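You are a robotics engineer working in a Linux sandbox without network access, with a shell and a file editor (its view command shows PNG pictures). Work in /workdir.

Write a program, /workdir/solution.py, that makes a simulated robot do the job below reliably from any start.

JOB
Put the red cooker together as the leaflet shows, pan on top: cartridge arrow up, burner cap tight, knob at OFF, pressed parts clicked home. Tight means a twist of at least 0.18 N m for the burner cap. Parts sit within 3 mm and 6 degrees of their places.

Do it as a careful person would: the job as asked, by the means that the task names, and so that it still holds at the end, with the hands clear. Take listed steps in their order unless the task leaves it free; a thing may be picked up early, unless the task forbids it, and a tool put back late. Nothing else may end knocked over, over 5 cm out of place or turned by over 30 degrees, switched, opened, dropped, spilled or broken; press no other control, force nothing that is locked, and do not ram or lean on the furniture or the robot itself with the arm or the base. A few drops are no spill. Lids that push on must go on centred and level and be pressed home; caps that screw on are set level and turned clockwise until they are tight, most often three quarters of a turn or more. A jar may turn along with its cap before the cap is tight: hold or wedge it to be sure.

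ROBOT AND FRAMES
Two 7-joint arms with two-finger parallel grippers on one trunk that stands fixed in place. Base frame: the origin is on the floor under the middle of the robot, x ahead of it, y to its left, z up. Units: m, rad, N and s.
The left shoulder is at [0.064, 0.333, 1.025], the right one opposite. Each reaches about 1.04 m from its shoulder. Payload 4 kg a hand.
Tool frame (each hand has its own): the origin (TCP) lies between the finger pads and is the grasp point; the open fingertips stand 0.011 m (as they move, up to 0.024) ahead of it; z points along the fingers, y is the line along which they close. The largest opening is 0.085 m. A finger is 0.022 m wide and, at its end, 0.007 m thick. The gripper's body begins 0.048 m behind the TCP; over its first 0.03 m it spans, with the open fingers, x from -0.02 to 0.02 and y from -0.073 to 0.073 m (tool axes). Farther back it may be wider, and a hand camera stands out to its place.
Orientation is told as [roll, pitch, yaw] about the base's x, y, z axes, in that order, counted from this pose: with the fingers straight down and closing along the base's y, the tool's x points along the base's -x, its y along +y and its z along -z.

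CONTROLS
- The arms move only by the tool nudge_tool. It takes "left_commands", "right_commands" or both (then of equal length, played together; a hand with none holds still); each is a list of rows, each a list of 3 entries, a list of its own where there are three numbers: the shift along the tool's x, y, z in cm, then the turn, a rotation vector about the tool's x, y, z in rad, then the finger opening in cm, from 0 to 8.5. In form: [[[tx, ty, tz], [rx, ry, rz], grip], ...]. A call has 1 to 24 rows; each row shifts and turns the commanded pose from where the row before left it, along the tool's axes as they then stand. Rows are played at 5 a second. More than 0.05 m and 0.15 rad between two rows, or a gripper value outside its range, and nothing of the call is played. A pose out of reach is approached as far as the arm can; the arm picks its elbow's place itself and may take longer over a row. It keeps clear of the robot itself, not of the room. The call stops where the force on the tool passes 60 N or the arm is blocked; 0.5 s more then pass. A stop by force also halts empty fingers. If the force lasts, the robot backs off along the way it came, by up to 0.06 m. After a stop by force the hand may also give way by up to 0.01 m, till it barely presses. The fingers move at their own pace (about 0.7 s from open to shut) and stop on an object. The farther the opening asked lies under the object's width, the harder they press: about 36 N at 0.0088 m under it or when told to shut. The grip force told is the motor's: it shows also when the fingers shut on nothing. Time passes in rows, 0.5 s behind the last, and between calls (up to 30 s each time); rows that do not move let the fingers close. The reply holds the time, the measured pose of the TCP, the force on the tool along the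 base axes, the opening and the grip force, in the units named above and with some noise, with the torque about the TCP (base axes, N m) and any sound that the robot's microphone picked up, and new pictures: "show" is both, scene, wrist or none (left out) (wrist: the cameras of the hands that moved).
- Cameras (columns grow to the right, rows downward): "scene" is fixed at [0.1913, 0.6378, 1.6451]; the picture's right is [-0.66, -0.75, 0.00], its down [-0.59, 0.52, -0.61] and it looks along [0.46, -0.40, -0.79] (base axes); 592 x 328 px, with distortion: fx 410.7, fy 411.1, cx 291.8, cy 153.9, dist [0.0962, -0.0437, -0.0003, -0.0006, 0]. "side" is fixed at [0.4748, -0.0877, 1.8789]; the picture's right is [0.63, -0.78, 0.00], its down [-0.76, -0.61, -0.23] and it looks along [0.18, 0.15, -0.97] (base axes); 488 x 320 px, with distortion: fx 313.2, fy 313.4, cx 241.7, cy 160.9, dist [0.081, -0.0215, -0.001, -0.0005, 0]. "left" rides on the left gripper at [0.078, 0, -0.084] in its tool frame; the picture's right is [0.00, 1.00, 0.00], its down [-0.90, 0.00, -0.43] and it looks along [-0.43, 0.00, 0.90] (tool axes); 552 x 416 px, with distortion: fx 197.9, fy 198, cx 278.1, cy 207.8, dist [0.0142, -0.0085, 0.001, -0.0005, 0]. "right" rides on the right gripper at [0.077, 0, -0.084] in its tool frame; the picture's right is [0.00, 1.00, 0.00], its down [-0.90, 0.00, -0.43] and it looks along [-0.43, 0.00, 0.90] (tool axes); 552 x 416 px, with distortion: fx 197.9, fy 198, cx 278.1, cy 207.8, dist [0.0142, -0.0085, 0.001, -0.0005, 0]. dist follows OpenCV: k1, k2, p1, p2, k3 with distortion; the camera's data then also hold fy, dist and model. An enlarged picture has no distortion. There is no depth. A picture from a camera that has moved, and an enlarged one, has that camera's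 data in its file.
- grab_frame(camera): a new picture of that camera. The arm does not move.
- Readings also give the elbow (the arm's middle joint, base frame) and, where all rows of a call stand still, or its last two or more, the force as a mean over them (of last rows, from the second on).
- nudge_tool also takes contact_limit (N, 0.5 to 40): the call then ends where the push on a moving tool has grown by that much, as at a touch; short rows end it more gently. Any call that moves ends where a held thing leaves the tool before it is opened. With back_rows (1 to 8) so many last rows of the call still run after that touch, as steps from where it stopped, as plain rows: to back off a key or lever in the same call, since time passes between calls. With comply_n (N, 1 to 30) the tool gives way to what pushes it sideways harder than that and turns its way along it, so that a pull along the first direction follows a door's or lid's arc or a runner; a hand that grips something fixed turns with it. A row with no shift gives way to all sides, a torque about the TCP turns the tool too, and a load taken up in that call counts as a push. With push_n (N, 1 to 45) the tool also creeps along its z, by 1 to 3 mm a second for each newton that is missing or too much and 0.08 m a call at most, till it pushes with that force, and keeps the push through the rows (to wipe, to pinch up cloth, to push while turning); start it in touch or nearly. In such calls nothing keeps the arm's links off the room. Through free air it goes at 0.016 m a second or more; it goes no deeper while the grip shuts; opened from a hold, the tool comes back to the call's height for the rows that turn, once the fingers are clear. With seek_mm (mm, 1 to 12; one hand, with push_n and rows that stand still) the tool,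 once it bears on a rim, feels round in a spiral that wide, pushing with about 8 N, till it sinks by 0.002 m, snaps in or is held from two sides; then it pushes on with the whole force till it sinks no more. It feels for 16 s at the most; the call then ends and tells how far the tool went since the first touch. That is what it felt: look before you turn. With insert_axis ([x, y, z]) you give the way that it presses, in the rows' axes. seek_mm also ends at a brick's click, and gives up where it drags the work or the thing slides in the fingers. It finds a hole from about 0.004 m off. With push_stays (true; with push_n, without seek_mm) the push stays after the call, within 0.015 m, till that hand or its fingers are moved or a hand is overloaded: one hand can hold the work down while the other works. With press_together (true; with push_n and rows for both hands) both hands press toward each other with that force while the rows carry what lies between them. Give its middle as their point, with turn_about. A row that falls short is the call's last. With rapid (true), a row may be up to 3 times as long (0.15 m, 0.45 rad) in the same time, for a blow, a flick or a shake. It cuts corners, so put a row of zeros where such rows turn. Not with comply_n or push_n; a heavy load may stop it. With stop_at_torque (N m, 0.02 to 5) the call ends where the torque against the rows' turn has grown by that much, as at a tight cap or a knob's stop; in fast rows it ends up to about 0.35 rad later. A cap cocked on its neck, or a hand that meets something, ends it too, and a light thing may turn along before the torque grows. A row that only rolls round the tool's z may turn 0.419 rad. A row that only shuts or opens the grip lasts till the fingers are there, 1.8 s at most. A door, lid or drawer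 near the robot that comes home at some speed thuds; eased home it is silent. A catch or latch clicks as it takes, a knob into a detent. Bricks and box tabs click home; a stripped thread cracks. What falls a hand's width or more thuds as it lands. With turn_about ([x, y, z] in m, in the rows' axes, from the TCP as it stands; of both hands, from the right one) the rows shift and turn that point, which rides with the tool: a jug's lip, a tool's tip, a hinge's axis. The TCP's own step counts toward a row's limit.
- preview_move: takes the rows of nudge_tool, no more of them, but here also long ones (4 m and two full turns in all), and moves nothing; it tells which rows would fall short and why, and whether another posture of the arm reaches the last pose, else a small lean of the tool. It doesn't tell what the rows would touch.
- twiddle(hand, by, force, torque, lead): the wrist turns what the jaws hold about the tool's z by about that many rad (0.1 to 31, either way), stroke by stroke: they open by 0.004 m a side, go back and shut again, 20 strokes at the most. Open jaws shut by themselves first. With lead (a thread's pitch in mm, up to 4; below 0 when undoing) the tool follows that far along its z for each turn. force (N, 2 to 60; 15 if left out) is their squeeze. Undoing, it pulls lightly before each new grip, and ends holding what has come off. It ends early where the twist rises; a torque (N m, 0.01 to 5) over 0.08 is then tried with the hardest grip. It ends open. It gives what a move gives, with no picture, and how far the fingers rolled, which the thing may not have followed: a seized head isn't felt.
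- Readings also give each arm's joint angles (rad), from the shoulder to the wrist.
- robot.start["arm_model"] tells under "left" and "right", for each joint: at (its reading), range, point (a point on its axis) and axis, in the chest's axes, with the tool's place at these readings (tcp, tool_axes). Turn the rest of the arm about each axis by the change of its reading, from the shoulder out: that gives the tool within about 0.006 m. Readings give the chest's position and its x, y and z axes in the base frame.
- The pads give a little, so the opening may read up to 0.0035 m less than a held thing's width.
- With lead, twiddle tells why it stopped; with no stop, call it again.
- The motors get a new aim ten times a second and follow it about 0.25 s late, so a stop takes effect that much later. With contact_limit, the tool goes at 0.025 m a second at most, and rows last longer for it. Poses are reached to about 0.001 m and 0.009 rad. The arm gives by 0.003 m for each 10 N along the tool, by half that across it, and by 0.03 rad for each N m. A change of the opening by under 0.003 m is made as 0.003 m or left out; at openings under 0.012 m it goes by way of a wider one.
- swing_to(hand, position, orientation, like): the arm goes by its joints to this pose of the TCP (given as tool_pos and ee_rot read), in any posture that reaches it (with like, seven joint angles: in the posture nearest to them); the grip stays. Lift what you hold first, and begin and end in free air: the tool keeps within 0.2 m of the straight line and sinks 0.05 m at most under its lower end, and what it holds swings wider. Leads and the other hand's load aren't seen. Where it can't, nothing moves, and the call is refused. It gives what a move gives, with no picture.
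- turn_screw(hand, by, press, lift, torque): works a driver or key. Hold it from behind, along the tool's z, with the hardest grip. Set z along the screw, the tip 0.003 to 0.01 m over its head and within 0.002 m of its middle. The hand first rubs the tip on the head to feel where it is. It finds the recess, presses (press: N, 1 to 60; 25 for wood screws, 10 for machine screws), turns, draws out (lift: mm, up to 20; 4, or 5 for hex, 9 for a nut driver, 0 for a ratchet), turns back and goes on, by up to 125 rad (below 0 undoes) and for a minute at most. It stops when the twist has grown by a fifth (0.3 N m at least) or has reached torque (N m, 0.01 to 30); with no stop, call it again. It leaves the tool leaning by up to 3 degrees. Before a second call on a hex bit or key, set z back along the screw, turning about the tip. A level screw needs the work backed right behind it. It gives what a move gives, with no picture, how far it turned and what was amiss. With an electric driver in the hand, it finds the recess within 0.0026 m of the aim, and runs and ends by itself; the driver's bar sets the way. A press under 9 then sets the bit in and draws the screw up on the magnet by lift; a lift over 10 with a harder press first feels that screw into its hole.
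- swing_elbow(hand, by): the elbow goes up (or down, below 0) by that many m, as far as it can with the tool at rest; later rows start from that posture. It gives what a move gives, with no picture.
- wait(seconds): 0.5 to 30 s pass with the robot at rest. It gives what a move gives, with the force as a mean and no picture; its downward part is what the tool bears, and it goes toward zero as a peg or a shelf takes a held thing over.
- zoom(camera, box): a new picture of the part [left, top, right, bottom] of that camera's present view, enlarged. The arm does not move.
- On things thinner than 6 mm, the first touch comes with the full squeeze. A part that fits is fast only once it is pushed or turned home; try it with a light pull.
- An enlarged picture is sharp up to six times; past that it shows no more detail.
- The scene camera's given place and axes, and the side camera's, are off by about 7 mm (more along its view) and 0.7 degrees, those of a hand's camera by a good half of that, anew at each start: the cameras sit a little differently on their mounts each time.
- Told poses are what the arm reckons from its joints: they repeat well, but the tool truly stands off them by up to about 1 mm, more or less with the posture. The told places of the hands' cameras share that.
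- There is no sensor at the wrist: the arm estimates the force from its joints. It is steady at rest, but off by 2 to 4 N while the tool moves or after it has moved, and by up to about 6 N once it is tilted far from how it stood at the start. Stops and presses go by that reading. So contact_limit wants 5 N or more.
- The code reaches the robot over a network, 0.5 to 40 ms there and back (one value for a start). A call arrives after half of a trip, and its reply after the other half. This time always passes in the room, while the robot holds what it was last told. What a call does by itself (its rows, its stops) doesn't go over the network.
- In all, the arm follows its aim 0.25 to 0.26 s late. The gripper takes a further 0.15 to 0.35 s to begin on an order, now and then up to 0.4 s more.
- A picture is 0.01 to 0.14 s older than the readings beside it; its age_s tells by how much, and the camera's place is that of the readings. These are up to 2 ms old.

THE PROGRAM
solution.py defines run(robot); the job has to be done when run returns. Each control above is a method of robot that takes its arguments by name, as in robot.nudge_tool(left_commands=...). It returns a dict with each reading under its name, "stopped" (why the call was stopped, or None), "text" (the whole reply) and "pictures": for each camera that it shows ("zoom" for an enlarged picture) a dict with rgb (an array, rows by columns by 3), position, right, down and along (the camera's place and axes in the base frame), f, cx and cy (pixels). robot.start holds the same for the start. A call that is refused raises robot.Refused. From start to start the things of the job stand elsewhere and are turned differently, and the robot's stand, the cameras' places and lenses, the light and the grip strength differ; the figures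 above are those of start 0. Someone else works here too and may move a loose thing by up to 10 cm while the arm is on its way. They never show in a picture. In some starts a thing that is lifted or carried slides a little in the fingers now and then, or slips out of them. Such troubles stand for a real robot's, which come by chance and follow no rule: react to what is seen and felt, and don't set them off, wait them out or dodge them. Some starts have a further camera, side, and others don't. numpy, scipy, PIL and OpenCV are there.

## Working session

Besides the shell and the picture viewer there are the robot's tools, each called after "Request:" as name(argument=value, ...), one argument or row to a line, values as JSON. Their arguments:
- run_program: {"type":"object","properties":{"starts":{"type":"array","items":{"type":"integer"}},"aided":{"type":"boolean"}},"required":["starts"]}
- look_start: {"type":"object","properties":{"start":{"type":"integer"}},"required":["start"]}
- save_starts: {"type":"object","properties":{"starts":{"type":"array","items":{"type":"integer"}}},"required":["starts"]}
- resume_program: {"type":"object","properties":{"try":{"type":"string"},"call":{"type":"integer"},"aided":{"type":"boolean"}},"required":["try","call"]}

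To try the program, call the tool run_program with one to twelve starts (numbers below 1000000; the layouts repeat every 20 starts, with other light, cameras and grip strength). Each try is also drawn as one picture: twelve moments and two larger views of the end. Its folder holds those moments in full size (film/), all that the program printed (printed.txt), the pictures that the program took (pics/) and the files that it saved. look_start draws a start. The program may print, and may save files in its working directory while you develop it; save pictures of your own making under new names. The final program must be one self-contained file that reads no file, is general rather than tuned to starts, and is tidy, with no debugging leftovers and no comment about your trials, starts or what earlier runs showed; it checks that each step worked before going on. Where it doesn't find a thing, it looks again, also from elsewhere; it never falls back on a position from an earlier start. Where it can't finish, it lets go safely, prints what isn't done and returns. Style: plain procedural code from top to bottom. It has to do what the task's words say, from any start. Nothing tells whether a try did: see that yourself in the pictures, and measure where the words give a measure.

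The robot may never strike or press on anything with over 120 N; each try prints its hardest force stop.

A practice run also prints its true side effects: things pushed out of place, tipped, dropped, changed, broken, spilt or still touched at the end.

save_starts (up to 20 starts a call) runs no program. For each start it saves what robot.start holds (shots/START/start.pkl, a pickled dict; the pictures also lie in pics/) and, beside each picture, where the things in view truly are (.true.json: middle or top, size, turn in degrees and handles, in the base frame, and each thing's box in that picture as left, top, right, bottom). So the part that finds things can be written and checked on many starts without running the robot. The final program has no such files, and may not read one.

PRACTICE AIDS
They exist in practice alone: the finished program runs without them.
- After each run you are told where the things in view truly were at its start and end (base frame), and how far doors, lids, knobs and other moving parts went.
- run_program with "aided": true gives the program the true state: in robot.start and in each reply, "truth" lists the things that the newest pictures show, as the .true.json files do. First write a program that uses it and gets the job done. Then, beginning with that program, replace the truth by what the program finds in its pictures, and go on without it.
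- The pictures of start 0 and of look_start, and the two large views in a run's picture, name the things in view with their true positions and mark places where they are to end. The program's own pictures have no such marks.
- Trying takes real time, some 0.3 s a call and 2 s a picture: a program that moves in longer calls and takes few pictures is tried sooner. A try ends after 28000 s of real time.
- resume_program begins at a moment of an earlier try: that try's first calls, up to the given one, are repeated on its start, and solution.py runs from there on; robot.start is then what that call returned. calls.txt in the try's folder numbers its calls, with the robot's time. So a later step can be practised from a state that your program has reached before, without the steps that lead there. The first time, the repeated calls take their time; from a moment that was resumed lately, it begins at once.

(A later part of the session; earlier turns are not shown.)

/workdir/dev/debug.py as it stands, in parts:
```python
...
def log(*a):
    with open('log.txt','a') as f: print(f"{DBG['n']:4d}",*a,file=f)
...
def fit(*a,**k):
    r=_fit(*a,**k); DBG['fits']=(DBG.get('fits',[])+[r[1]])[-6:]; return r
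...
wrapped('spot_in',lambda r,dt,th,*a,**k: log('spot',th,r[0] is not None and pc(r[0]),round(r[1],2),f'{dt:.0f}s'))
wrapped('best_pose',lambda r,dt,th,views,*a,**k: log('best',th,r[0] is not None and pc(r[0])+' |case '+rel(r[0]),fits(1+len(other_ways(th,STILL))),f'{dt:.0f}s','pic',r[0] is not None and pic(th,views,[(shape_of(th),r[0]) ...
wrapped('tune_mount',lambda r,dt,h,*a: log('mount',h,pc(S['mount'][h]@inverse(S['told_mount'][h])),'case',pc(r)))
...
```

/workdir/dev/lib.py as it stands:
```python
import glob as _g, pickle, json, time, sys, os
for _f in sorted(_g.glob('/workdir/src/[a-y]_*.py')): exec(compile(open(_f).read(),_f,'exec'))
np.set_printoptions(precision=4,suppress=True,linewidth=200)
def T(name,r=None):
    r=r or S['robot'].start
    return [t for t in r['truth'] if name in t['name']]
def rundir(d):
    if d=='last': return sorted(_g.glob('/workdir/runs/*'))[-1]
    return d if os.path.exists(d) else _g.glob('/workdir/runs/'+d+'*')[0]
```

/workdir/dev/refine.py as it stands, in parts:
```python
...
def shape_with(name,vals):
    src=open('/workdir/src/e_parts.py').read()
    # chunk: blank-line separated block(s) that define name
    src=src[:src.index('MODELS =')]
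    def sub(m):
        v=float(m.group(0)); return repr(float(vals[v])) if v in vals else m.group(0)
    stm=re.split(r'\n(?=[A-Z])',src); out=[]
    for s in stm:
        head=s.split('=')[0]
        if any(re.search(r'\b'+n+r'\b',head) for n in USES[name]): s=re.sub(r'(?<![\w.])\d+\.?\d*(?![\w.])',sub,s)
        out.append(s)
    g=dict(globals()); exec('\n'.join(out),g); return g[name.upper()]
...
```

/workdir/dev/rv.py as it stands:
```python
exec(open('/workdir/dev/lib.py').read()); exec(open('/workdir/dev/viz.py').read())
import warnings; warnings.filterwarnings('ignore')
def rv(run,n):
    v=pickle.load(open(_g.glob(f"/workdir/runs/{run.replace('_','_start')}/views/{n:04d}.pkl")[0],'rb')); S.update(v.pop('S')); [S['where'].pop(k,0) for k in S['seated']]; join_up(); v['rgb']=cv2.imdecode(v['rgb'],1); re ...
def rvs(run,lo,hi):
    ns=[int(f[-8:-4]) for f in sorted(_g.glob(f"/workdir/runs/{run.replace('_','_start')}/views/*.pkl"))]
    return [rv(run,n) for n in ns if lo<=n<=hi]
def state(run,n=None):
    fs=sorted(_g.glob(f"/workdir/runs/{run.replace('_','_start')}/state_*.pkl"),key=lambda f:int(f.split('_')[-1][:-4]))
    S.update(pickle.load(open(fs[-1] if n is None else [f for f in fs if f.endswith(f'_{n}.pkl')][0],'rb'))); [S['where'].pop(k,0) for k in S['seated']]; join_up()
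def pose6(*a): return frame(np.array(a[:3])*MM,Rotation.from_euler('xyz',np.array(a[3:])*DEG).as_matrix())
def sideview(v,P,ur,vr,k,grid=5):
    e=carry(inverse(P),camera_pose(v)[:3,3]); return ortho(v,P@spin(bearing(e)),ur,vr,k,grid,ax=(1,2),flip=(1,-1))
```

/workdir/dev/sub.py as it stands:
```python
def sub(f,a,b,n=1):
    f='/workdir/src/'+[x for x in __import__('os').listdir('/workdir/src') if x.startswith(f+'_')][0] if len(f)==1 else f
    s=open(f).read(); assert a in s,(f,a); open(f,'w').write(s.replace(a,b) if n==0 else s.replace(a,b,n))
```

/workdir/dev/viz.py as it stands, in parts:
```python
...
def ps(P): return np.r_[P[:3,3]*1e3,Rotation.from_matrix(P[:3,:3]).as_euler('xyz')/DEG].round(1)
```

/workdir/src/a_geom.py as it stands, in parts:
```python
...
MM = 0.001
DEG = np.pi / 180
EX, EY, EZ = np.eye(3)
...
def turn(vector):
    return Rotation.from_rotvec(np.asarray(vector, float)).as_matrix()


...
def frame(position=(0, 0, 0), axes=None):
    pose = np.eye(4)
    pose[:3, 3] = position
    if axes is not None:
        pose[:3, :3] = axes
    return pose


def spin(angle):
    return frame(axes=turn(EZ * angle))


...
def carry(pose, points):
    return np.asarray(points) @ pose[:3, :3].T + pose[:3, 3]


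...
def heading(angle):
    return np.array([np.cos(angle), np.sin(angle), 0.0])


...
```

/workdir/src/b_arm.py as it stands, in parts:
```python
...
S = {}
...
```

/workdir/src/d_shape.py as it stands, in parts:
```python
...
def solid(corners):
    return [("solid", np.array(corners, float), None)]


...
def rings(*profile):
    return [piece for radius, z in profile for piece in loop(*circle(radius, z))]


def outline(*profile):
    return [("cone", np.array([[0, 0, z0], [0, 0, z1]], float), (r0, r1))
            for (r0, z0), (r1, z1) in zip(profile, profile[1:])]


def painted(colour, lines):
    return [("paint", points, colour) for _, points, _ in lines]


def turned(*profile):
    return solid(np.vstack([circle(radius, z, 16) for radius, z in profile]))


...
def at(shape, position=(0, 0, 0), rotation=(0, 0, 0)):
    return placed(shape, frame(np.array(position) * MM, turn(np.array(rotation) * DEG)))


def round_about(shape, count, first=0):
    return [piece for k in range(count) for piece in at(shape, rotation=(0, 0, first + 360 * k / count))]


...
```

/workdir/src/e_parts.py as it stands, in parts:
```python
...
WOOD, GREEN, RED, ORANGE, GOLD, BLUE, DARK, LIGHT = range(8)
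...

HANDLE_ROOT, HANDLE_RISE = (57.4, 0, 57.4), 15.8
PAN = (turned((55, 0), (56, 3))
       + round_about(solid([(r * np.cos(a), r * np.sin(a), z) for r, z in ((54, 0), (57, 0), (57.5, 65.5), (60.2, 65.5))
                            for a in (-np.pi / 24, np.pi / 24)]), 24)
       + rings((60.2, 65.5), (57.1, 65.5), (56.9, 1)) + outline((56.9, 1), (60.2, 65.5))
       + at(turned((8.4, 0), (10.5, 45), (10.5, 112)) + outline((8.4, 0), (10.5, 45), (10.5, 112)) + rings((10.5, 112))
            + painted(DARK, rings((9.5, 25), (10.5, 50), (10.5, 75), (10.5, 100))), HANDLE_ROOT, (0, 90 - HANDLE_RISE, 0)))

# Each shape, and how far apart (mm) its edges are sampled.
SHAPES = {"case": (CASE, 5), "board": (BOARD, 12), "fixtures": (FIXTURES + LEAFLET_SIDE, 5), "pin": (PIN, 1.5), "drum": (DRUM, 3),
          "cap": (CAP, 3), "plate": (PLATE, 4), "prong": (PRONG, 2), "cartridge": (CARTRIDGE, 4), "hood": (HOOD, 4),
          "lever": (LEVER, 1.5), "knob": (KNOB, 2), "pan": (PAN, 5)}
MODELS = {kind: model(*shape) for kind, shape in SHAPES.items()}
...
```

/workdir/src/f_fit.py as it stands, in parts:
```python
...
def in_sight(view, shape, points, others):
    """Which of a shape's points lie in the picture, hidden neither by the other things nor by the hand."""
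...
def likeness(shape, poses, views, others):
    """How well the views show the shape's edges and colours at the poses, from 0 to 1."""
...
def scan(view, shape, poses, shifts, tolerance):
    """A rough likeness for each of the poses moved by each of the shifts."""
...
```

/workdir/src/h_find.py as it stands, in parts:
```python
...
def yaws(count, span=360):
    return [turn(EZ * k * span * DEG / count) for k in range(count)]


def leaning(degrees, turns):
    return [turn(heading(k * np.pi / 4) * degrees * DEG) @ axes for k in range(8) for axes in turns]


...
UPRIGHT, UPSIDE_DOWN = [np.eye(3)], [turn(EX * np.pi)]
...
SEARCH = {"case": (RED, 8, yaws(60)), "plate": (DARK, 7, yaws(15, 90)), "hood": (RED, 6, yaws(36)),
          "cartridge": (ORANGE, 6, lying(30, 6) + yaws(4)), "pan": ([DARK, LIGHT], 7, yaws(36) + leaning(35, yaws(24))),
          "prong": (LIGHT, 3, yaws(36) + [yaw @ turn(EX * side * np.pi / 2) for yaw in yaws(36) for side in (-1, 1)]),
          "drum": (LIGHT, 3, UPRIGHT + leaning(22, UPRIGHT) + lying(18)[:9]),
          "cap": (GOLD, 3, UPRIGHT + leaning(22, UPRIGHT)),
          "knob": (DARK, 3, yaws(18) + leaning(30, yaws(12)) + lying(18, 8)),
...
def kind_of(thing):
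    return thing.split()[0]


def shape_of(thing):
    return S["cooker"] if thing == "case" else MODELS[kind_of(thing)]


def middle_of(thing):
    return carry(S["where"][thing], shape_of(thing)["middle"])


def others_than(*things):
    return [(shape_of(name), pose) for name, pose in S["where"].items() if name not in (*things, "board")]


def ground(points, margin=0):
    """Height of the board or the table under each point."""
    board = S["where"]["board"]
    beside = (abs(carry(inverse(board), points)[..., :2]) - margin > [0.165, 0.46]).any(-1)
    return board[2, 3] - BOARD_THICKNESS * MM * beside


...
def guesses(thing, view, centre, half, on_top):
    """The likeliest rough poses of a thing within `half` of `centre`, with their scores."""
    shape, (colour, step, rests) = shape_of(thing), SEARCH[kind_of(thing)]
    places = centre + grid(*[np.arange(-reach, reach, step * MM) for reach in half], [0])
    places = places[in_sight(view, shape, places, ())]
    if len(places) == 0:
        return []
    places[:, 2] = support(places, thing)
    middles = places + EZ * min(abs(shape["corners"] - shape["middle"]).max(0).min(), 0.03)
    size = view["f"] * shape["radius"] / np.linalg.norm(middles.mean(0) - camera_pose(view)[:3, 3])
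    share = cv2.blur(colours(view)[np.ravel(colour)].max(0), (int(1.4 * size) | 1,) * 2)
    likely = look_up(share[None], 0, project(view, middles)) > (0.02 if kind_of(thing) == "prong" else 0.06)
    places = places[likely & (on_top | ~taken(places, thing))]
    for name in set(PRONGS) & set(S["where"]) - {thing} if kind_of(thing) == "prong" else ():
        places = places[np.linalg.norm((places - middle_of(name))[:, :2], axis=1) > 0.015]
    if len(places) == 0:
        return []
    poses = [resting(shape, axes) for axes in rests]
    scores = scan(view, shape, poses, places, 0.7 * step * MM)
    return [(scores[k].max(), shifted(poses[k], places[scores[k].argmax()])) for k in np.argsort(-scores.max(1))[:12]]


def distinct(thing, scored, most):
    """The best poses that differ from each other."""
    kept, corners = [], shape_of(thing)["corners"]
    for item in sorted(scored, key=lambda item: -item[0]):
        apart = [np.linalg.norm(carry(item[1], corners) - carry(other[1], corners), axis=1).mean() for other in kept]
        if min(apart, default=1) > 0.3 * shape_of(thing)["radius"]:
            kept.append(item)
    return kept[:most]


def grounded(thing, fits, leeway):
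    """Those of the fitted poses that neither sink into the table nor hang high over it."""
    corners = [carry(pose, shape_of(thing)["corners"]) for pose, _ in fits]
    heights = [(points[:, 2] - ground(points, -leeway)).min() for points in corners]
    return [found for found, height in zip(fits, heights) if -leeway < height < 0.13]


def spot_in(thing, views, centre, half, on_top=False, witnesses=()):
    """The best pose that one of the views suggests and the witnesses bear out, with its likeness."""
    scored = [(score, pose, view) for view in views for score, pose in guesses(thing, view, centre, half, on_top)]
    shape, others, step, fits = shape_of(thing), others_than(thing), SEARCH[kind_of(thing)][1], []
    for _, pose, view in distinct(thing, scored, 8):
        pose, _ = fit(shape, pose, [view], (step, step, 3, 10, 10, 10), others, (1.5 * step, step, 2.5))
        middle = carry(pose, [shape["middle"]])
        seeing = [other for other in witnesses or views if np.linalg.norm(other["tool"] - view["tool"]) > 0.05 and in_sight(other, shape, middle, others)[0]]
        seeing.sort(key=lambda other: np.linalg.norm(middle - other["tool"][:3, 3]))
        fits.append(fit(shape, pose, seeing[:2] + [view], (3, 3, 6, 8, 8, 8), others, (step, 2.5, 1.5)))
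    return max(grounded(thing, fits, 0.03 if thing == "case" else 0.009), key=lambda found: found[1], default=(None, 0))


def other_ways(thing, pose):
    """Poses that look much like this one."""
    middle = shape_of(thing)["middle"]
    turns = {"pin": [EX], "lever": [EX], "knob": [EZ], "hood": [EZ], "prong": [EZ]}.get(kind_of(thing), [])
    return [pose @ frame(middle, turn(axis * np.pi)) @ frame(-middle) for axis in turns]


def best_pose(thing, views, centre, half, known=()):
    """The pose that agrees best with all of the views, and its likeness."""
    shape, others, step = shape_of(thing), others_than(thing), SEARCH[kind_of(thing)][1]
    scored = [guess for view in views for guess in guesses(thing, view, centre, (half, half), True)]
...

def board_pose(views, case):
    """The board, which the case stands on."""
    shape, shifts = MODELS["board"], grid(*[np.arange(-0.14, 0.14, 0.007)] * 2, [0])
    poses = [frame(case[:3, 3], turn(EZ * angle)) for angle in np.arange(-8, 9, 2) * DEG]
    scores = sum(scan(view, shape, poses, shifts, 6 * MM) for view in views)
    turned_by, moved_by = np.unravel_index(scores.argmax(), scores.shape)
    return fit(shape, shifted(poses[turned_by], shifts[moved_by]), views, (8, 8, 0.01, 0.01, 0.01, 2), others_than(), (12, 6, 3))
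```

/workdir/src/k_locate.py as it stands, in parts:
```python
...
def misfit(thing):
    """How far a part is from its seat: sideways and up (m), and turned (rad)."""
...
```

```bash
cd /workdir; cp -r src /tmp/src_025; cat > /tmp/e1.py <<'E'
exec(open('/workdir/dev/sub.py').read())
s=open('/workdir/src/e_parts.py').read()
a=s.index('HANDLE_ROOT, HANDLE_RISE'); b=s.index('# Each shape, and how far')
s=s[:a]+'''BOWL = (turned((55, 0), (56, 3))
        + round_about(solid([(r * np.cos(a), r * np.sin(a), z) for r, z in ((55.4, 0), (57, 0), (57.7, 65.5), (60.2, 65.5))
                             for a in (-np.pi / 24, np.pi / 24)]), 24)
        + rings((60.2, 65.5), (57.1, 65.5), (56.9, 1), (54.7, 3.1)) + outline((56.9, 1), (60.2, 65.5)))
HANDLE = at(turned((8.4, 0), (10.5, 45), (10.5, 112)) + outline((8.4, 0), (10.5, 45), (10.5, 112)) + rings((10.5, 112))
            + painted(DARK, rings((9.5, 25), (10.5, 50), (10.5, 75), (10.5, 100))), (57.4, 0, 57.4), (0, 74.2, 0))

'''+s[b:]
s=s.replace('"pan": (PAN, 5)}','"pan": (BOWL + HANDLE, 5), "bowl": (BOWL, 5), "handle": (HANDLE, 3)}')
open('/workdir/src/e_parts.py','w').write(s)
sub('h','''    return [turn(heading(k * np.pi / 4) * degrees * DEG) @ axes for k in range(8) for axes in turns]''','''    return [turn(heading(k * 2 * np.pi / count) * degrees * DEG) @ axes for k in range(count) for axes in turns]''')
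sub('h','def leaning(degrees, turns):','def leaning(degrees, turns, count=8):')
sub('h','yaws(36) + leaning(35, yaws(24))),','UPRIGHT + leaning(18, UPRIGHT) + leaning(36, UPRIGHT, 20)),')
sub('h','''def middle_of(thing):''','''def body_of(thing):
    """What a search goes by: of the pan only the bowl, as its handle is looked for afterwards."""
    return MODELS["bowl"] if thing == "pan" else shape_of(thing)


def middle_of(thing):''')
sub('h','shape, (colour, step, rests) = shape_of(thing), SEARCH','shape, (colour, step, rests) = body_of(thing), SEARCH')
s=open('/workdir/src/h_find.py').read()
a=s.index('def distinct('); b=s.index('def board_pose(')
s=s[:a]+'''def distinct(thing, scored, most):
    """The best poses that differ from each other."""
    kept, shape = [], body_of(thing)
    for item in sorted(scored, key=lambda item: -item[0]):
        apart = [np.linalg.norm(carry(item[1] - other[1], shape["corners"]), axis=1).mean() for other in kept]
        if min(apart, default=1) > 0.3 * shape["radius"]:
            kept.append(item)
    return kept[:most]


def best_grounded(thing, fits, leeway):
    """The best of the fitted poses that neither sink into the table nor hang high over it, with its likeness."""
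    corners = [carry(pose, body_of(thing)["corners"]) for pose, _ in fits]
    heights = [(points[:, 2] - ground(points, -leeway)).min() for points in corners]
    return max((found for found, height in zip(fits, heights) if -leeway < height < 0.13), key=lambda found: found[1], default=(None, 0))


def other_ways(thing, pose, views):
    """Poses that look much like this one; for the pan, those in which the views seem to show its handle."""
    if thing == "pan":
        ways = [pose @ spin(angle * DEG) for angle in range(0, 360, 3)]
        scores = sum(scan(view, MODELS["handle"], ways, np.zeros((1, 3)), 3 * MM)[:, 0] for view in views)
        return [ways[k] for k in np.argsort(-scores)[:4]]
    middle = shape_of(thing)["middle"]
    turns = {"pin": [EX], "lever": [EX], "knob": [EZ], "hood": [EZ], "prong": [EZ]}.get(kind_of(thing), [])
    return [pose @ frame(middle, turn(axis * np.pi)) @ frame(-middle) for axis in turns]


def witnesses(thing, pose, view, views):
    """The view, after the two nearest others that show the thing from elsewhere."""
    shape, others = body_of(thing), others_than(thing)
    middle = carry(pose, [shape["middle"]])
    seeing = [other for other in views if np.linalg.norm(other["tool"] - view["tool"]) > 0.05 and in_sight(other, shape, middle, others)[0]]
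    return sorted(seeing, key=lambda other: np.linalg.norm(middle - other["tool"][:3, 3]))[:2] + [view]


def spot_in(thing, views, centre, half, on_top=False, wider=()):
    """The best pose that one of the views suggests and the wider ones bear out, with its likeness."""
    scored = [(score, pose, view) for view in views for score, pose in guesses(thing, view, centre, half, on_top)]
    shape, others, step, fits = body_of(thing), others_than(thing), SEARCH[kind_of(thing)][1], []
    for _, pose, view in distinct(thing, scored, 8):
        pose, _ = fit(shape, pose, [view], (step, step, 3, 10, 10, 10), others, (1.5 * step, step, 2.5))
        seeing = witnesses(thing, pose, view, wider or views)
        found = fit(shape, pose, seeing, (3, 3, 6, 8, 8, 8), others, (step, 2.5, 1.5))
        fits += [found] if thing != "pan" else [fit(shape_of(thing), way, seeing, (2,) * 6, others, (3, 1.5))
                                                for way in other_ways(thing, found[0], seeing)[:2]]
    return best_grounded(thing, fits, 0.03 if thing == "case" else 0.009)


def best_pose(thing, views, centre, half, known=()):
    """The pose that agrees best with all of the views, and its likeness."""
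    others, step = others_than(thing), SEARCH[kind_of(thing)][1]
    scored = [guess for view in views for guess in guesses(thing, view, centre, (half, half), True)]
    slack, reaches = (6, 6, 6, 15, 15, 15), (2 * step, 1.5 * step, step, 2, 1.5)
    seeds = [*known, *(item[1] for item in distinct(thing, scored, 6))]
    pose, _ = best_grounded(thing, [fit(body_of(thing), seed, views, slack, others, reaches) for seed in seeds], 0.005)
    if pose is None:
        return None, 0
    fits = [fit(shape_of(thing), way, views, slack, others, (4, 2.5, 1.5)) for way in [pose, *other_ways(thing, pose, views)]]
    return max(fits, key=lambda found: found[1] + 0.02 * any(np.linalg.norm(found[0] - pose) < 0.5 for pose in known))


'''+s[b:]
open('/workdir/src/h_find.py','w').write(s)
E
python3 /tmp/e1.py; sed -i "s/1+len(other_ways(th,STILL))/5 if th=='pan' else 1+len(other_ways(th,STILL,()))/" dev/debug.py; cat dev/world.py | head -30; ONLY=pan python3 dev/stock.py 024_201 024_202 024_206 024_209 025_220 025_222 025_223 025_226 025_227 025_229 025_232 025_234
```

```text
# offline worlds from the truth table, for the planner
exec(open('/workdir/dev/lib.py').read())
import re,ast,types
LAY={}
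for l in open('/workdir/dev/all.txt'):
    if l.startswith('---'): cur=int(l.split()[1]); LAY[cur]=[]; continue
    m=re.match(r'\s*(.*?) (\[.*?\]) (\[.*?\]) (\S+) (\S+)',l)
    if m: LAY[cur].append((m[1],np.array(ast.literal_eval(m[2])),float(m[4]),int(m[5])))
NM={'red cooker case':'case','cooker board':'board','square drip plate':'plate','cartridge hood':'hood','short orange cartridge':'cartridge','little custard pan':'pan','burner drum':'drum','burner cap':'cap','pointer knob':'knob','lever grip':'lever','spark pin':'pin'}
def world(k):
    st=pickle.load(open(f'/workdir/shots/{k}/start.pkl','rb'))
    begin(types.SimpleNamespace(start=st)); W=S['where']
    for n,c,yaw,tilt in LAY[k]:
        if 'case' in n: W['board']=frame([c[0],c[1]+0.005,0.752])@spin((yaw+90)*DEG)
    for n,c,yaw,tilt in LAY[k]:
        if n not in NM: continue
        th=NM[n]; sh=MODELS[th]
        if th in('case','board'): W[th]=frame([*c[:2],0.752])@spin((yaw+90)*DEG); continue
        if th in('pin','lever','cartridge') or (th=='knob' and tilt>60): R=turn(EZ*yaw*DEG)@turn(EX*-tilt*DEG)@turn(EZ*(-np.pi/2 if th=='cartridge' else 0.5))
        elif th=='hood': R=turn(EZ*(yaw+90)*DEG)
        elif th=='pan': R=turn(EX*tilt*DEG)@turn(EZ*yaw*DEG)
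        elif th=='drum': R=turn(EX*-tilt*DEG)
        else: R=turn(EY*-tilt*DEG)@turn(EZ*yaw*DEG)
        W[th]=frame(c-R@sh['middle'],R)
        pts=carry(W[th],cloud(sh)); W[th][2,3]-=min((pts[:,2]-ground(pts)).min(),0) if 'board' in W else 0
    W['fixtures']=W['board']
    for n,(x,y) in zip(PRONGS,RACK): W[n]=W['board']@frame([x*MM,y*MM,0])@spin(-np.pi/2)
ONLY=os.environ.get('ONLY')
ORDER=['pin','drum','cap','plate',*PRONGS,'cartridge','hood','lever','knob','pan']
if __name__=='__main__':
024_201 case [-0.4  0.3] pan 0.72 5s
024_202 case [0.6 0.2] pan 0.61 6s
024_206 case [-0.7  0.3] pan 0.50 4s
024_209 case [0.3 0.5] pan 0.69 5s
025_220 case [0.  0.5] pan 0.61 4s
025_222 case [0.3 0.2] pan 0.56 5s
025_223 case [0.4 0.4] pan 0.62 4s
025_226 case [-0.5  0.6] pan 0.58 5s
025_227 case [-0.2 -0.1] pan 0.54 4s
025_229 case [0.2 0. ] pan 0.64 5s
025_232 case [ 0. -0.] pan 0.57
025_234 case [0.6 0.3] pan 0.55
196.276
```

```bash
cd /workdir; cat > /tmp/t2.py <<'E'
exec(open('/workdir/dev/rv.py').read())
import re
for d in sorted(_g.glob('/workdir/runs/025_*')):
    run='025_'+d.split('start')[-1]
    for l in open(d+'/log.txt'):
        m=re.match(r'\s*(\d+) best pan (.*?) \|',l)
        if not m: continue
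        n=int(m[1]); vs=rvs(run,n-7,n); known=S['where']['pan']
        on=misfit('pan')[0]<0.02
        vs=vs[-4::2] if on else vs[-2:]
        t0=time.time(); mid=middle_of('pan'); P,sc=best_pose('pan',vs,np.r_[mid[:2],ground(mid)],0.03,[known])
        print(run,n,len(vs),m[2],'->',ps(P),round(sc,2),'%.0fs'%(time.time()-t0))
E
python3 /tmp/t2.py
```

```text
025_220 501 2 769.9 -273.1 752.3 0.1 -0.0 179.3 -> [ 770.2 -273.3  752.3    0.2    0.1  179.3] 0.68 1s
025_220 530 2 691.4 167.4 850.2 -0.2 0.2 110.0 -> [691.4 167.5 850.3  -0.1   0.1 118.8] 0.59 1s
025_220 566 2 691.5 168.3 849.6 -0.1 0.1 -131.1 -> [691.6 168.4 849.7  -0.1  -0.1 118.9] 0.58 1s
025_220 593 2 692.2 166.5 850.1 0.1 0.7 111.2 -> [692.  166.9 850.3  -0.3   0.1   3.1] 0.56 1s
025_220 628 2 692.2 167.5 849.7 -0.1 -0.1 -138.5 -> [692.1 167.7 849.6   0.1   0.3   3.3] 0.56 1s
025_220 656 2 691.9 166.0 850.1 -0.3 0.4 109.7 -> [ 691.7  166.3  850.2    0.2    0.  -105.2] 0.57 2s
025_220 691 2 692.2 167.1 849.8 -0.0 0.4 -139.1 -> [ 692.3  167.   849.9    0.3    0.2 -104.7] 0.57 2s
025_220 718 2 691.3 166.0 850.0 -0.3 0.7 110.8 -> [690.9 166.3 850.3   0.1   0.3 142.8] 0.6 1s
025_220 753 2 636.3 121.1 834.0 9.4 33.5 111.1 -> [651.7 141.9 855.5 -40.4  39.1  93.9] 0.57 2s
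025_220 811 2 652.1 141.4 856.4 -41.2 39.6 93.6 -> [651.9 141.5 856.1 -41.2  39.6  93.6] 0.57 2s
025_220 838 2 692.1 168.0 850.1 -0.1 0.4 106.9 -> [692.  168.2 850.1  -0.1   0.2 106.9] 0.64 2s
025_222 469 2 791.9 294.0 788.8 -34.6 -6.2 120.1 -> [778.5 331.3 790.9  40.3   6.3 -64.7] 0.12 1s
025_222 505 2 653.1 -402.7 767.9 12.0 33.4 4.9 -> [ 653.2 -402.6  767.8   12.    33.4    4.8] 0.57 1s
025_222 536 2 680.6 233.9 833.0 18.4 27.6 -99.3 -> [684.5 206.  839.2   3.1 -33.   -6.2] 0.18 1s
025_222 571 2 704.8 45.7 824.1 -22.8 16.4 60.4 -> [688.  128.5 825.4  -4.2 -38.7 102.7] 0.26 1s
025_222 602 2 663.7 198.0 847.7 34.3 -6.1 -121.4 -> [631.5 193.4 842.1 -29.3  -1.4 -12.9] 0.26 1s
025_222 633 2 736.5 134.5 829.5 -0.2 -35.2 87.9 -> [731.4 138.5 824.6  -5.  -33.3  73.5] 0.23 2s
025_223 602 2 770.7 -310.3 752.0 0.0 0.1 -180.0 -> [ 770.9 -310.4  752.     0.1    0.2 -179.9] 0.68 1s
025_223 632 2 685.2 129.1 850.0 -0.4 0.1 110.8 -> [685.  129.1 850.1  -0.2   0.1 110.8] 0.54 2s
025_226 770 2 739.2 -321.6 751.8 0.1 0.1 -72.5 -> [ 739.2 -321.7  751.8    0.     0.   -72.5] 0.78 1s
025_226 800 2 693.2 134.1 850.3 -0.4 -0.2 109.9 -> [693.2 133.7 850.3  -0.3   0.2 102.3] 0.65 1s
025_227 956 2 685.1 -415.0 752.1 0.1 0.0 15.1 -> [ 685.3 -415.1  752.2   -0.    -0.1   15.1] 0.7 1s
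025_227 985 2 687.9 93.5 850.8 -0.6 0.3 114.9 -> [687.6  93.4 850.9  -0.4   0.3 114.9] 0.61 1s
025_227 1013 2 687.5 93.5 850.6 -0.1 0.2 111.0 -> [687.3  93.2 850.5   0.1   0.3 111. ] 0.67 1s
025_229 1540 2 816.3 -293.8 751.6 -0.4 -0.0 -157.6 -> [ 816.4 -293.9  751.7   -0.2    0.1 -157.6] 0.75 1s
025_229 1564 2 546.8 -221.9 751.6 -0.2 0.1 -0.3 -> [ 546.8 -221.9  751.7   -0.2    0.1   -0.3] 0.69 1s
025_229 1594 2 621.5 200.6 825.6 32.9 -3.1 88.6 -> [639.8 217.8 788.9  -1.3   8.7 175.6] 0.19 1s
025_229 1629 2 729.7 378.1 796.6 22.9 24.9 83.8 -> [750.9 486.2 764.9  -5.7  12.9 127.5] 0.18 1s
025_232 581 2 697.4 -335.1 752.2 -0.6 0.0 -147.3 -> [ 697.6 -335.4  752.4   -0.2    0.1 -147.2] 0.73 1s
025_232 610 2 696.4 140.3 849.7 -0.3 -0.0 110.0 -> [696.2 140.  849.8  -0.1   0.1 118.2] 0.62 1s
025_234 585 2 764.2 -409.8 765.6 -16.1 27.2 170.7 -> [ 764.1 -410.   765.7  -15.9   27.2  170.7] 0.7 1s
025_234 613 2 683.9 129.7 849.3 -0.2 -0.0 110.9 -> [683.8 129.6 849.5  -0.1   0.1 110.9] 0.58 1s
```

```bash
cd /workdir; dev/lg 025_229 | grep -A22 "PLAN plate" | head -48; for s in 220 222 223 226 227 232 234; do dev/lg 025_$s | awk '/PLAN plate/,/===== plate/' | grep -E "PLAN|case |hold|home|NOTE touch" | cut -c1-150; done
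```

```text
 195 PLAN plate ('left', 'seat', 'cost 0.0', 'tilt 0', 'w 11/27/27', 'lean 0') 0s
 203 took plate True w 10.8 t=465
 204 {cl14} F [ 0.6 -0.2 -3.9] w 10.8 | 
 205 hold plate True w 10.8 shift [-0.1 -0.1 -0.1] turn [-0.2 0.5 0. ] 0.67 0.67 0.67 0.67 0.42 pic 22
 210 hold plate True w 10.8 shift [ 0.1 -0.1 0. ] turn [-0. -0.1 0.1] 0.64 0.64 0.64 0.64 0.64 pic 23
 211 case False moved 0.0 0.0 0.0 0.0 0.0 0.0 to [676.5 123.9 751.7] 0.25 pic 24
 216 spot case 731.3 198.9 758.4 -2.1 -6.0 98.8 0.2 2s
 216 FIND CASE True 733.0 195.4 751.6 -0.0 0.0 98.3
 220 hold plate True w 10.8 shift [-0.1 0.2 0. ] turn [ 0.1 -0. -0.1] 0.65 0.65 0.65 0.65 0.65 pic 25
 221 case False moved 0.0 0.0 0.0 0.0 0.0 0.0 to [733. 195.4 751.6] 0.11 pic 26
 223 hold plate True w 10.8 shift [ 0.1 -0.1 0. ] turn [ 0. -0. 0.2] 0.69 0.69 0.69 0.33 0.69 pic 27
 226 {cl5} F [-0.3 -0.1 -2. ] w 10.8 | row 7 : TOUCH
 233 best plate 739.5 520.9 750.7 0.2 -0.3 -5.0 |case 321.2 -53.4 -0.9 0.2 -0.3 -103.2 0.72 1s pic 28
 233 PLAN plate ('left', 'seat', 'cost 0.0', 'tilt 0', 'w 11/27/27', 'lean 0') 0s
 240 took plate True w 10.8 t=532
 241 {cl14} F [-0.6 -2.5 -3.3] w 10.8 | 
 242 hold plate True w 10.8 shift [ 0.1 -0.1 -0.4] turn [0.1 0.2 0. ] 0.66 0.66 0.66 0.39 0.60 pic 29
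 246 hold plate True w 10.8 shift [-0. 0.2 -0. ] turn [ 0.1 -0.1 -0.1] 0.65 0.65 0.65 0.65 0.65 pic 30
 247 case False moved 0.0 0.0 0.0 0.0 0.0 0.0 to [733. 195.4 751.6] 0.11 pic 31
 251 spot case 676.6 123.4 751.1 0.0 -0.0 0.6 0.26 2s
 251 FIND CASE True 676.5 123.4 751.5 -0.0 0.0 0.6
 256 hold plate True w 10.8 shift [ 0. -0.1 0.1] turn [-0.1 0. 0.2] 0.64 0.64 0.64 0.64 0.39 pic 32
 257 case False moved 0.0 0.0 0.0 0.0 0.0 0.0 to [676.5 123.4 751.5] 0.27 pic 33
 260 hold plate True w 10.8 shift [ 0. -0. 0.] turn [-0. 0. -0.1] 0.65 0.66 0.66 0.40 0.66 pic 34
 264 {cl5} F [-0.3 -1.7 1.4] w 10.8 | row 6 : TOUCH
 271 best plate 739.3 520.9 751.0 0.3 -0.3 -4.9 |case 67.2 396.7 -0.6 0.3 -0.3 -5.5 0.73 1s pic 35
 271 PLAN plate ('left', 'seat', 'cost 0.0', 'tilt 0', 'w 11/27/27', 'lean 0') 0s
 280 took plate True w 10.8 t=605
 281 {cl14} F [ 0.1 -2.6 -2.3] w 10.8 | 
 282 hold plate True w 10.8 shift [-0.7 -0.1 0.1] turn [ 0. -0.2 -0. ] 0.66 0.66 0.66 0.33 0.62 pic 36
 287 hold plate True w 10.8 shift [ 0.1 -0.1 0.1] turn [-0.1 -0.1 0.1] 0.66 0.66 0.66 0.66 0.38 pic 37
 288 case False moved 0.0 0.0 0.0 0.0 0.0 0.0 to [676.5 123.4 751.5] 0.24 pic 38
 293 spot case 730.0 189.4 750.3 -0.6 1.5 103.4 0.21 3s
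 293 FIND CASE True 728.9 190.0 751.6 -0.0 0.0 101.9
 297 hold plate True w 10.8 shift [-0.1 0.2 0. ] turn [ 0.1 -0. -0.1] 0.68 0.69 0.69 0.69 0.69 pic 39
 298 case False moved 0.0 0.0 0.0 0.0 0.0 0.0 to [728.9 190. 751.6] 0.18 pic 40
 300 hold plate True w 10.8 shift [-0. -0.1 0. ] turn [-0. 0.1 0. ] 0.69 0.68 0.68 0.69 0.68 pic 41
 304 {cl5} F [ 0.5 -1.1 -0.2] w 10.8 | row 6 : TOUCH
 311 best plate 739.2 521.4 751.0 0.2 -0.2 -4.7 |case 322.1 -78.5 -0.6 0.2 -0.2 -106.6 0.72 1s pic 42
 311 PLAN plate ('left', 'seat', 'cost 0.0', 'tilt 0', 'w 11/27/27', 'lean 0') 0s
 320 took plate True w 10.8 t=677
 321 {cl14} F [ 0.2 -0.4 -2.3] w 10.8 | 
 322 hold plate True w 10.8 shift [-0.2 -0.1 0.2] turn [ 0. -0.2 0. ] 0.65 0.65 0.65 0.65 0.64 pic 43
 326 hold plate True w 10.8 shift [ 0. 0.2 -0. ] turn [ 0.1 -0.2 -0. ] 0.68 0.68 0.68 0.68 0.68 pic 44
 327 case False moved 0.0 0.0 0.0 0.0 0.0 0.0 to [728.9 190. 751.6] 0.17 pic 45
 331 spot case 677.4 123.4 752.0 -0.4 -0.7 0.6 0.27 3s
 331 FIND CASE True 676.6 123.7 751.6 -0.0 -0.0 0.7
 335 hold plate True w 10.8 shift [ 0.1 -0.1 0.1] turn [-0.1 0. 0.1] 0.68 0.68 0.68 0.68 0.68 pic 46
 176 PLAN plate ('left', 'seat', 'cost 0.1', 'tilt 0', 'w 11/27/27', 'lean 0') 0s
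 186 hold plate True w 10.9 shift [-0.4 -0.2 -0.4] turn [-0.1 0.6 0. ] 0.65 0.66 0.66 0.66 0.66 pic 20
 190 hold plate True w 10.9 shift [-0.3 0.2 0.1] turn [0.1 0.1 0.3] 0.64 0.65 0.65 0.54 0.66 pic 21
 191 case True moved 0.1 0.0 -0.2 0.0 0.0 0.1 to [690. 112.7 751.8] 0.32 pic 22
 194 NOTE touch plate 0.0
 203 best plate 691.1 168.1 802.1 0.1 -0.5 180.0 |case 0.4 55.4 50.3 0.1 -0.5 -179.3 0.68 1s pic 23
 203 case True moved -0.1 0.5 -0.0 0.0 0.0 -0.2 to [689.9 113.2 751.8] 0.58 pic 24
 203 home? plate True [0.4 0.3 1. ]
 192 PLAN plate ('left', 'seat', 'cost 0.0', 'tilt 0', 'w 11/27/27', 'lean 0') 0s
 202 hold plate True w 10.8 shift [-0.1 0. -0.4] turn [ 0.1 0.4 -0.1] 0.68 0.68 0.68 0.36 0.36 pic 23
 207 hold plate True w 10.8 shift [ 0. 0.1 -0.1] turn [-0.1 0.1 0. ] 0.67 0.67 0.67 0.41 0.42 pic 24
 208 case False moved 0.0 0.0 0.0 0.0 0.0 0.0 to [695.5 84.3 751.5] 0.21 pic 25
 212 spot case 696.8 81.7 750.1 -2.5 -1.4 -0.5 0.21 3s
 216 hold plate True w 10.8 shift [-0. -0. 2.4] turn [-0. -1.6 0.1] 0.66 0.68 0.68 0.49 0.68 pic 26
 217 case False moved 0.0 0.0 0.0 0.0 0.0 0.0 to [695.7 84.5 751.3] 0.21 pic 27
 219 hold plate True w 10.8 shift [-0.1 -0. 0.7] turn [ 0.1 -0.6 0. ] 0.69 0.70 0.70 0.36 0.38 pic 28
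 230 best plate 757.7 448.3 750.9 -0.0 -0.1 89.3 |case 60.2 364.0 -0.5 -0.0 -0.1 89.6 0.68 1s pic 29
 230 PLAN plate ('left', 'seat', 'cost 0.0', 'tilt 0', 'w 11/27/27', 'lean 0') 0s
 241 hold plate True w 10.8 shift [ 0.2 0.1 -0.3] turn [0. 0.1 0.1] 0.68 0.68 0.68 0.37 0.40 pic 30
 246 hold plate True w 10.8 shift [-0.4 0.2 0.1] turn [0.1 0.1 0.1] 0.63 0.63 0.63 0.43 0.44 pic 31
 247 case True moved -0.1 0.2 0.6 -0.0 0.0 -0.2 to [695.6 84.7 752. ] 0.32 pic 32
 251 NOTE touch plate -0.9
 260 best plate 696.4 139.7 801.6 -0.0 -0.5 179.6 |case 0.3 55.0 49.6 -0.0 -0.5 -179.9 0.67 1s pic 33
 260 case True moved -0.1 -0.4 -0.3 0.0 0.0 0.1 to [695.5 84.4 751.6] 0.63 pic 34
 260 home? plate True [ 0.7 -0.1 0.5]
 219 PLAN plate ('left', 'seat', 'cost 0.0', 'tilt 0', 'w 11/27/27', 'lean 0') 0s
 229 hold plate True w 10.8 shift [ 0.1 0.1 -0.5] turn [0.3 0.1 0. ] 0.70 0.70 0.70 0.37 0.28 pic 25
 233 hold plate True w 10.8 shift [0.1 0.1 6.4] turn [-0.1 -4.6 -0. ] 0.43 0.68 0.68 0.52 0.36 pic 26
 234 case True moved -0.2 -0.1 0.1 -0.0 0.0 -0.1 to [684.7 74.7 751.9] 0.31 pic 27
 238 NOTE touch plate -0.1
 247 best plate 685.8 129.0 802.1 0.6 -0.2 89.9 |case 1.1 54.3 50.2 0.6 -0.2 89.9 0.69 1s pic 28
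 247 case True moved -0.2 -0.1 -0.0 0.0 0.0 0.1 to [684.5 74.6 751.9] 0.64 pic 29
 247 home? plate True [1.6 0.2 0.7]
 318 PLAN plate ('left', 'seat', 'cost 0.0', 'tilt 0', 'w 11/27/27', 'lean 0') 0s
 328 hold plate True w 10.9 shift [-0.4 -0.1 0.1] turn [ 0.1 -0.2 -0.1] 0.68 0.68 0.68 0.38 0.39 pic 31
 332 hold plate True w 10.9 shift [-0. -0. -0.] turn [-0. -0. 0.1] 0.64 0.64 0.64 0.36 0.27 pic 32
 333 case False moved 0.0 0.0 0.0 0.0 0.0 0.0 to [691.3 79.4 752.5] 0.24 pic 33
 337 spot case 642.7 127.2 753.5 -1.4 -0.7 -90.4 0.3 2s
 342 hold plate True w 10.9 shift [ 0.3 -0. 0.1] turn [ 0. -0.3 0.2] 0.62 0.63 0.32 0.48 0.34 pic 34
 343 case False moved 0.0 0.0 0.0 0.0 0.0 0.0 to [642.5 128.4 752.5] 0.13 pic 35
 345 hold plate True w 10.9 shift [-0.3 -0.1 0. ] turn [-0.1 0.2 -0.3] 0.68 0.68 0.68 0.44 0.41 pic 36
 356 best plate 772.4 514.3 752.9 0.1 0.1 22.7 |case -387.0 126.6 0.3 0.1 0.1 113.2 0.69 1s pic 37
 356 PLAN plate ('left', 'seat', 'cost 0.0', 'tilt 0', 'w 11/27/27', 'lean 0') 0s
 366 hold plate True w 10.9 shift [-0.1 -0.2 0.1] turn [ 0.1 0. -0.1] 0.66 0.66 0.66 0.42 0.38 pic 38
 370 hold plate True w 10.9 shift [-0. 0. -0.1] turn [-0. 0.1 0.1] 0.69 0.69 0.69 0.40 0.27 pic 39
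 371 case False moved 0.0 0.0 0.0 0.0 0.0 0.0 to [642.5 128.4 752.5] 0.14 pic 40
 376 spot case 747.4 124.0 751.4 -2.4 2.3 85.0 0.17 3s
 378 hold plate True w 10.9 shift [ 0.1 -0.1 0.1] turn [-0. -0. -0.1] 0.69 0.69 0.69 0.44 0.38 pic 41
 387 best plate 772.2 514.1 752.9 0.1 0.2 22.5 |case -386.7 126.5 0.3 0.1 0.2 113.0 0.69 1s pic 42
 387 PLAN plate ('left', 'seat', 'cost 0.0', 'tilt 0', 'w 11/27/27', 'lean 0') 0s
 397 hold plate True w 10.9 shift [-0.1 -0.1 -0.3] turn [ 0.1 0.5 -0. ] 0.66 0.67 0.67 0.34 0.28 pic 43
 401 hold plate True w 10.9 shift [-0.1 0. -0.2] turn [0. 0.2 0.1] 0.69 0.68 0.68 0.68 0.29 pic 44
 402 case False moved 0.0 0.0 0.0 0.0 0.0 0.0 to [642.5 128.4 752.5] 0.13 pic 45
 407 spot case 692.1 79.4 752.0 -0.0 -0.1 -0.3 0.25 4s
 412 hold plate True w 10.9 shift [ 0. -0. -0.] turn [-0. 0. 0.] 0.59 0.59 0.59 0.27 0.26 pic 46
 413 case True moved -0.9 0.5 0.1 -0.0 -0.0 0.0 to [690.9 80. 752.5] 0.40 pic 47
 417 NOTE touch plate 0.1
 426 best plate 690.9 135.1 802.0 0.2 -0.4 -90.2 |case -0.3 55.1 49.5 0.2 -0.4 -89.9 0.79 1s pic 48
 426 case True moved 0.2 -0.6 -0.0 -0.0 0.0 -0.1 to [691.1 79.5 752.4] 0.73 pic 49
 426 home? plate True [ 0.9 -0.4 0.5]
 195 PLAN plate ('left', 'seat', 'cost 0.0', 'tilt 0', 'w 11/27/27', 'lean 0') 0s
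 205 hold plate True w 10.8 shift [-0.1 -0.1 -0.1] turn [-0.2 -0.1 -0.2] 0.66 0.66 0.66 0.44 0.30 pic 23
 209 hold plate True w 10.8 shift [ 0. 0. -0.] turn [-0.1 0. 0.1] 0.69 0.69 0.69 0.31 0.40 pic 24
 210 case False moved 0.0 0.0 0.0 0.0 0.0 0.0 to [688.9 40.5 753.4] 0.22 pic 25
 214 spot case 688.1 159.2 752.0 0.2 0.5 -179.5 0.21 2s
 218 hold plate True w 10.8 shift [ 0.1 -0.2 -0.1] turn [ 0. -0.2 -0.1] 0.60 0.59 0.59 0.27 0.41 pic 26
 219 case False moved 0.0 0.0 0.0 0.0 0.0 0.0 to [687.7 159.7 753.1] 0.12 pic 27
 222 hold plate True w 10.8 shift [-0.2 -0.1 0.1] turn [-0. 0.2 -0.1] 0.68 0.68 0.68 0.32 0.63 pic 28
 233 best plate 766.1 456.8 752.4 0.0 -0.4 35.3 |case -81.5 -296.3 -0.8 0.0 -0.4 -145.3 0.72 1s pic 29
 233 PLAN plate ('left', 'seat', 'cost 0.0', 'tilt 0', 'w 11/27/27', 'lean 0') 0s
 243 hold plate True w 10.8 shift [ 0. -0. 0.1] turn [-0.3 -0.2 -0.2] 0.67 0.67 0.67 0.67 0.29 pic 30
 247 hold plate True w 10.8 shift [ 0.1 0.1 -0.1] turn [-0. 0.1 0.2] 0.68 0.67 0.67 0.40 0.44 pic 31
 248 case False moved 0.0 0.0 0.0 0.0 0.0 0.0 to [687.7 159.7 753.1] 0.13 pic 32
 252 spot case 689.9 40.2 751.9 -0.3 -0.4 0.3 0.3 2s
 256 hold plate True w 10.8 shift [ 0. -0.1 -0.1] turn [ 0. -0.1 -0. ] 0.64 0.65 0.61 0.28 0.42 pic 33
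 257 case False moved 0.0 0.0 0.0 0.0 0.0 0.0 to [689.4 40.5 753. ] 0.26 pic 34
 259 hold plate True w 10.8 shift [-0.2 -0.1 0.1] turn [-0.1 0. -0.3] 0.68 0.68 0.68 0.30 0.47 pic 35
 270 best plate 766.1 455.8 751.9 -0.3 0.0 124.4 |case 79.9 414.7 -1.1 -0.3 0.0 123.9 0.72 1s pic 36
 270 PLAN plate ('left', 'seat', 'cost 0.0', 'tilt 0', 'w 11/27/27', 'lean 0') 0s
 280 hold plate True w 10.8 shift [ 0.1 0.1 -0.5] turn [-0.2 0.2 -0.1] 0.67 0.67 0.67 0.51 0.33 pic 37
 284 hold plate True w 10.8 shift [ 0.2 -0. 6. ] turn [ 0.1 -4.7 0.2] 0.49 0.66 0.66 0.52 0.32 pic 38
 285 case False moved 0.0 0.0 0.0 0.0 0.0 0.0 to [689.4 40.5 753. ] 0.30 pic 39
 290 spot case 686.2 151.5 753.5 -2.1 5.2 -174.4 0.2 2s
 294 hold plate True w 10.8 shift [-0.7 -0.3 4.9] turn [-0. -3.4 -0.1] 0.49 0.65 0.72 0.72 0.31 pic 40
 295 case False moved 0.0 0.0 0.0 0.0 0.0 0.0 to [683.3 150.8 752.9] 0.16 pic 41
 297 hold plate True w 10.8 shift [0.1 0. 0.1] turn [ 0. -0.1 0.1] 0.71 0.71 0.71 0.48 0.69 pic 42
 308 best plate 766.1 456.0 752.5 0.1 -0.2 34.3 |case -115.0 -294.6 -0.5 0.1 -0.2 -151.9 0.72 1s pic 43
 308 PLAN plate ('left', 'seat', 'cost 0.0', 'tilt 0', 'w 11/27/27', 'lean 0') 0s
 319 hold plate True w 10.8 shift [ 0.1 -0. -0.4] turn [ 0. 0.1 -0.1] 0.67 0.68 0.68 0.45 0.29 pic 44
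 323 hold plate True w 10.8 shift [-0.1 0.2 0. ] turn [0. 0.1 0.2] 0.65 0.64 0.66 0.38 0.40 pic 45
 324 case False moved 0.0 0.0 0.0 0.0 0.0 0.0 to [683.3 150.8 752.9] 0.17 pic 46
 329 spot case 690.3 41.1 752.5 0.2 -0.4 0.8 0.23 4s
 333 hold plate True w 10.8 shift [-0. -0.3 6.5] turn [-0.2 -5. -0.1] 0.48 0.66 0.66 0.30 0.28 pic 47
 334 case False moved 0.0 0.0 0.0 0.0 0.0 0.0 to [689.8 40.8 752.7] 0.26 pic 48
 336 hold plate True w 10.8 shift [-0.3 -0.1 0.1] turn [ 0. 0.2 -0.3] 0.69 0.69 0.69 0.41 0.69 pic 49
 347 best plate 766.2 455.9 752.1 0.1 -0.3 34.2 |case 81.1 414.2 -0.6 0.1 -0.3 33.5 0.72 1s pic 50
 347 PLAN plate ('left', 'seat', 'cost 0.0', 'tilt 0', 'w 11/27/27', 'lean 0') 0s
 358 hold plate True w 10.8 shift [-0. 0. 0.1] turn [-0.1 -0.3 0. ] 0.67 0.68 0.68 0.46 0.33 pic 51
 362 hold plate True w 10.8 shift [-0.3 0.2 0.1] turn [0. 0.1 0.1] 0.61 0.63 0.63 0.41 0.39 pic 52
 363 case True moved -0.9 0.3 -0.2 0.0 0.0 -0.1 to [688.9 41.1 752.6] 0.34 pic 53
 367 NOTE touch plate 0.3
 376 best plate 689.1 96.6 803.4 0.2 -0.3 -179.5 |case 0.6 55.5 50.8 0.2 -0.3 179.9 0.71 2s pic 54
 376 case True moved -0.1 -0.2 -0.0 -0.0 0.0 -0.1 to [688.8 40.9 752.5] 0.65 pic 55
 376 home? plate True [1. 0.9 0.3]
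 196 PLAN plate ('left', 'seat', 'cost 0.0', 'tilt 0', 'w 11/27/27', 'lean 0') 0s
 206 hold plate True w 10.8 shift [0. 0.1 0.1] turn [ 0. -0.3 0.3] 0.72 0.71 0.71 0.48 0.35 pic 23
 210 hold plate True w 10.8 shift [-0.3 0. 0.1] turn [ 0. 0. -0.1] 0.65 0.65 0.65 0.40 0.48 pic 24
 211 case True moved -0.0 0.4 0.4 0.0 -0.0 0.0 to [695. 84.9 752.4] 0.35 pic 25
 213 NOTE touch plate -0.4
 222 best plate 696.1 139.7 801.4 -0.3 0.5 179.7 |case 0.8 54.8 49.0 -0.3 0.5 -180.0 0.74 1s pic 26
 222 case True moved -0.3 0.1 -0.7 -0.0 0.0 -0.0 to [694.7 85. 751.7] 0.66 pic 27
 222 home? plate True [ 1. -0.3 0.6]
 214 PLAN plate ('left', 'seat', 'cost 0.0', 'tilt 0', 'w 11/27/27', 'lean 0') 0s
 222 hold plate True w 10.8 shift [0.3 0.1 0. ] turn [-0.1 0.1 0.1] 0.73 0.73 0.73 0.51 0.28 pic 25
 226 hold plate True w 10.8 shift [-0.2 0.3 0.1] turn [ 0.1 -0.1 0.2] 0.68 0.68 0.68 0.46 0.25 pic 26
 227 case True moved 0.2 -0.3 0.2 0.0 -0.0 -0.1 to [684.3 73.8 751.8] 0.36 pic 27
 231 NOTE touch plate -0.1
 240 best plate 684.1 128.9 801.8 0.0 0.5 0.2 |case -0.2 55.1 50.0 0.0 0.5 0.3 0.70 1s pic 28
 240 case True moved -0.0 0.4 -0.1 -0.0 0.0 0.1 to [684.3 74.2 751.7] 0.65 pic 29
 240 home? plate True [0.3 0.2 0.5]
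```

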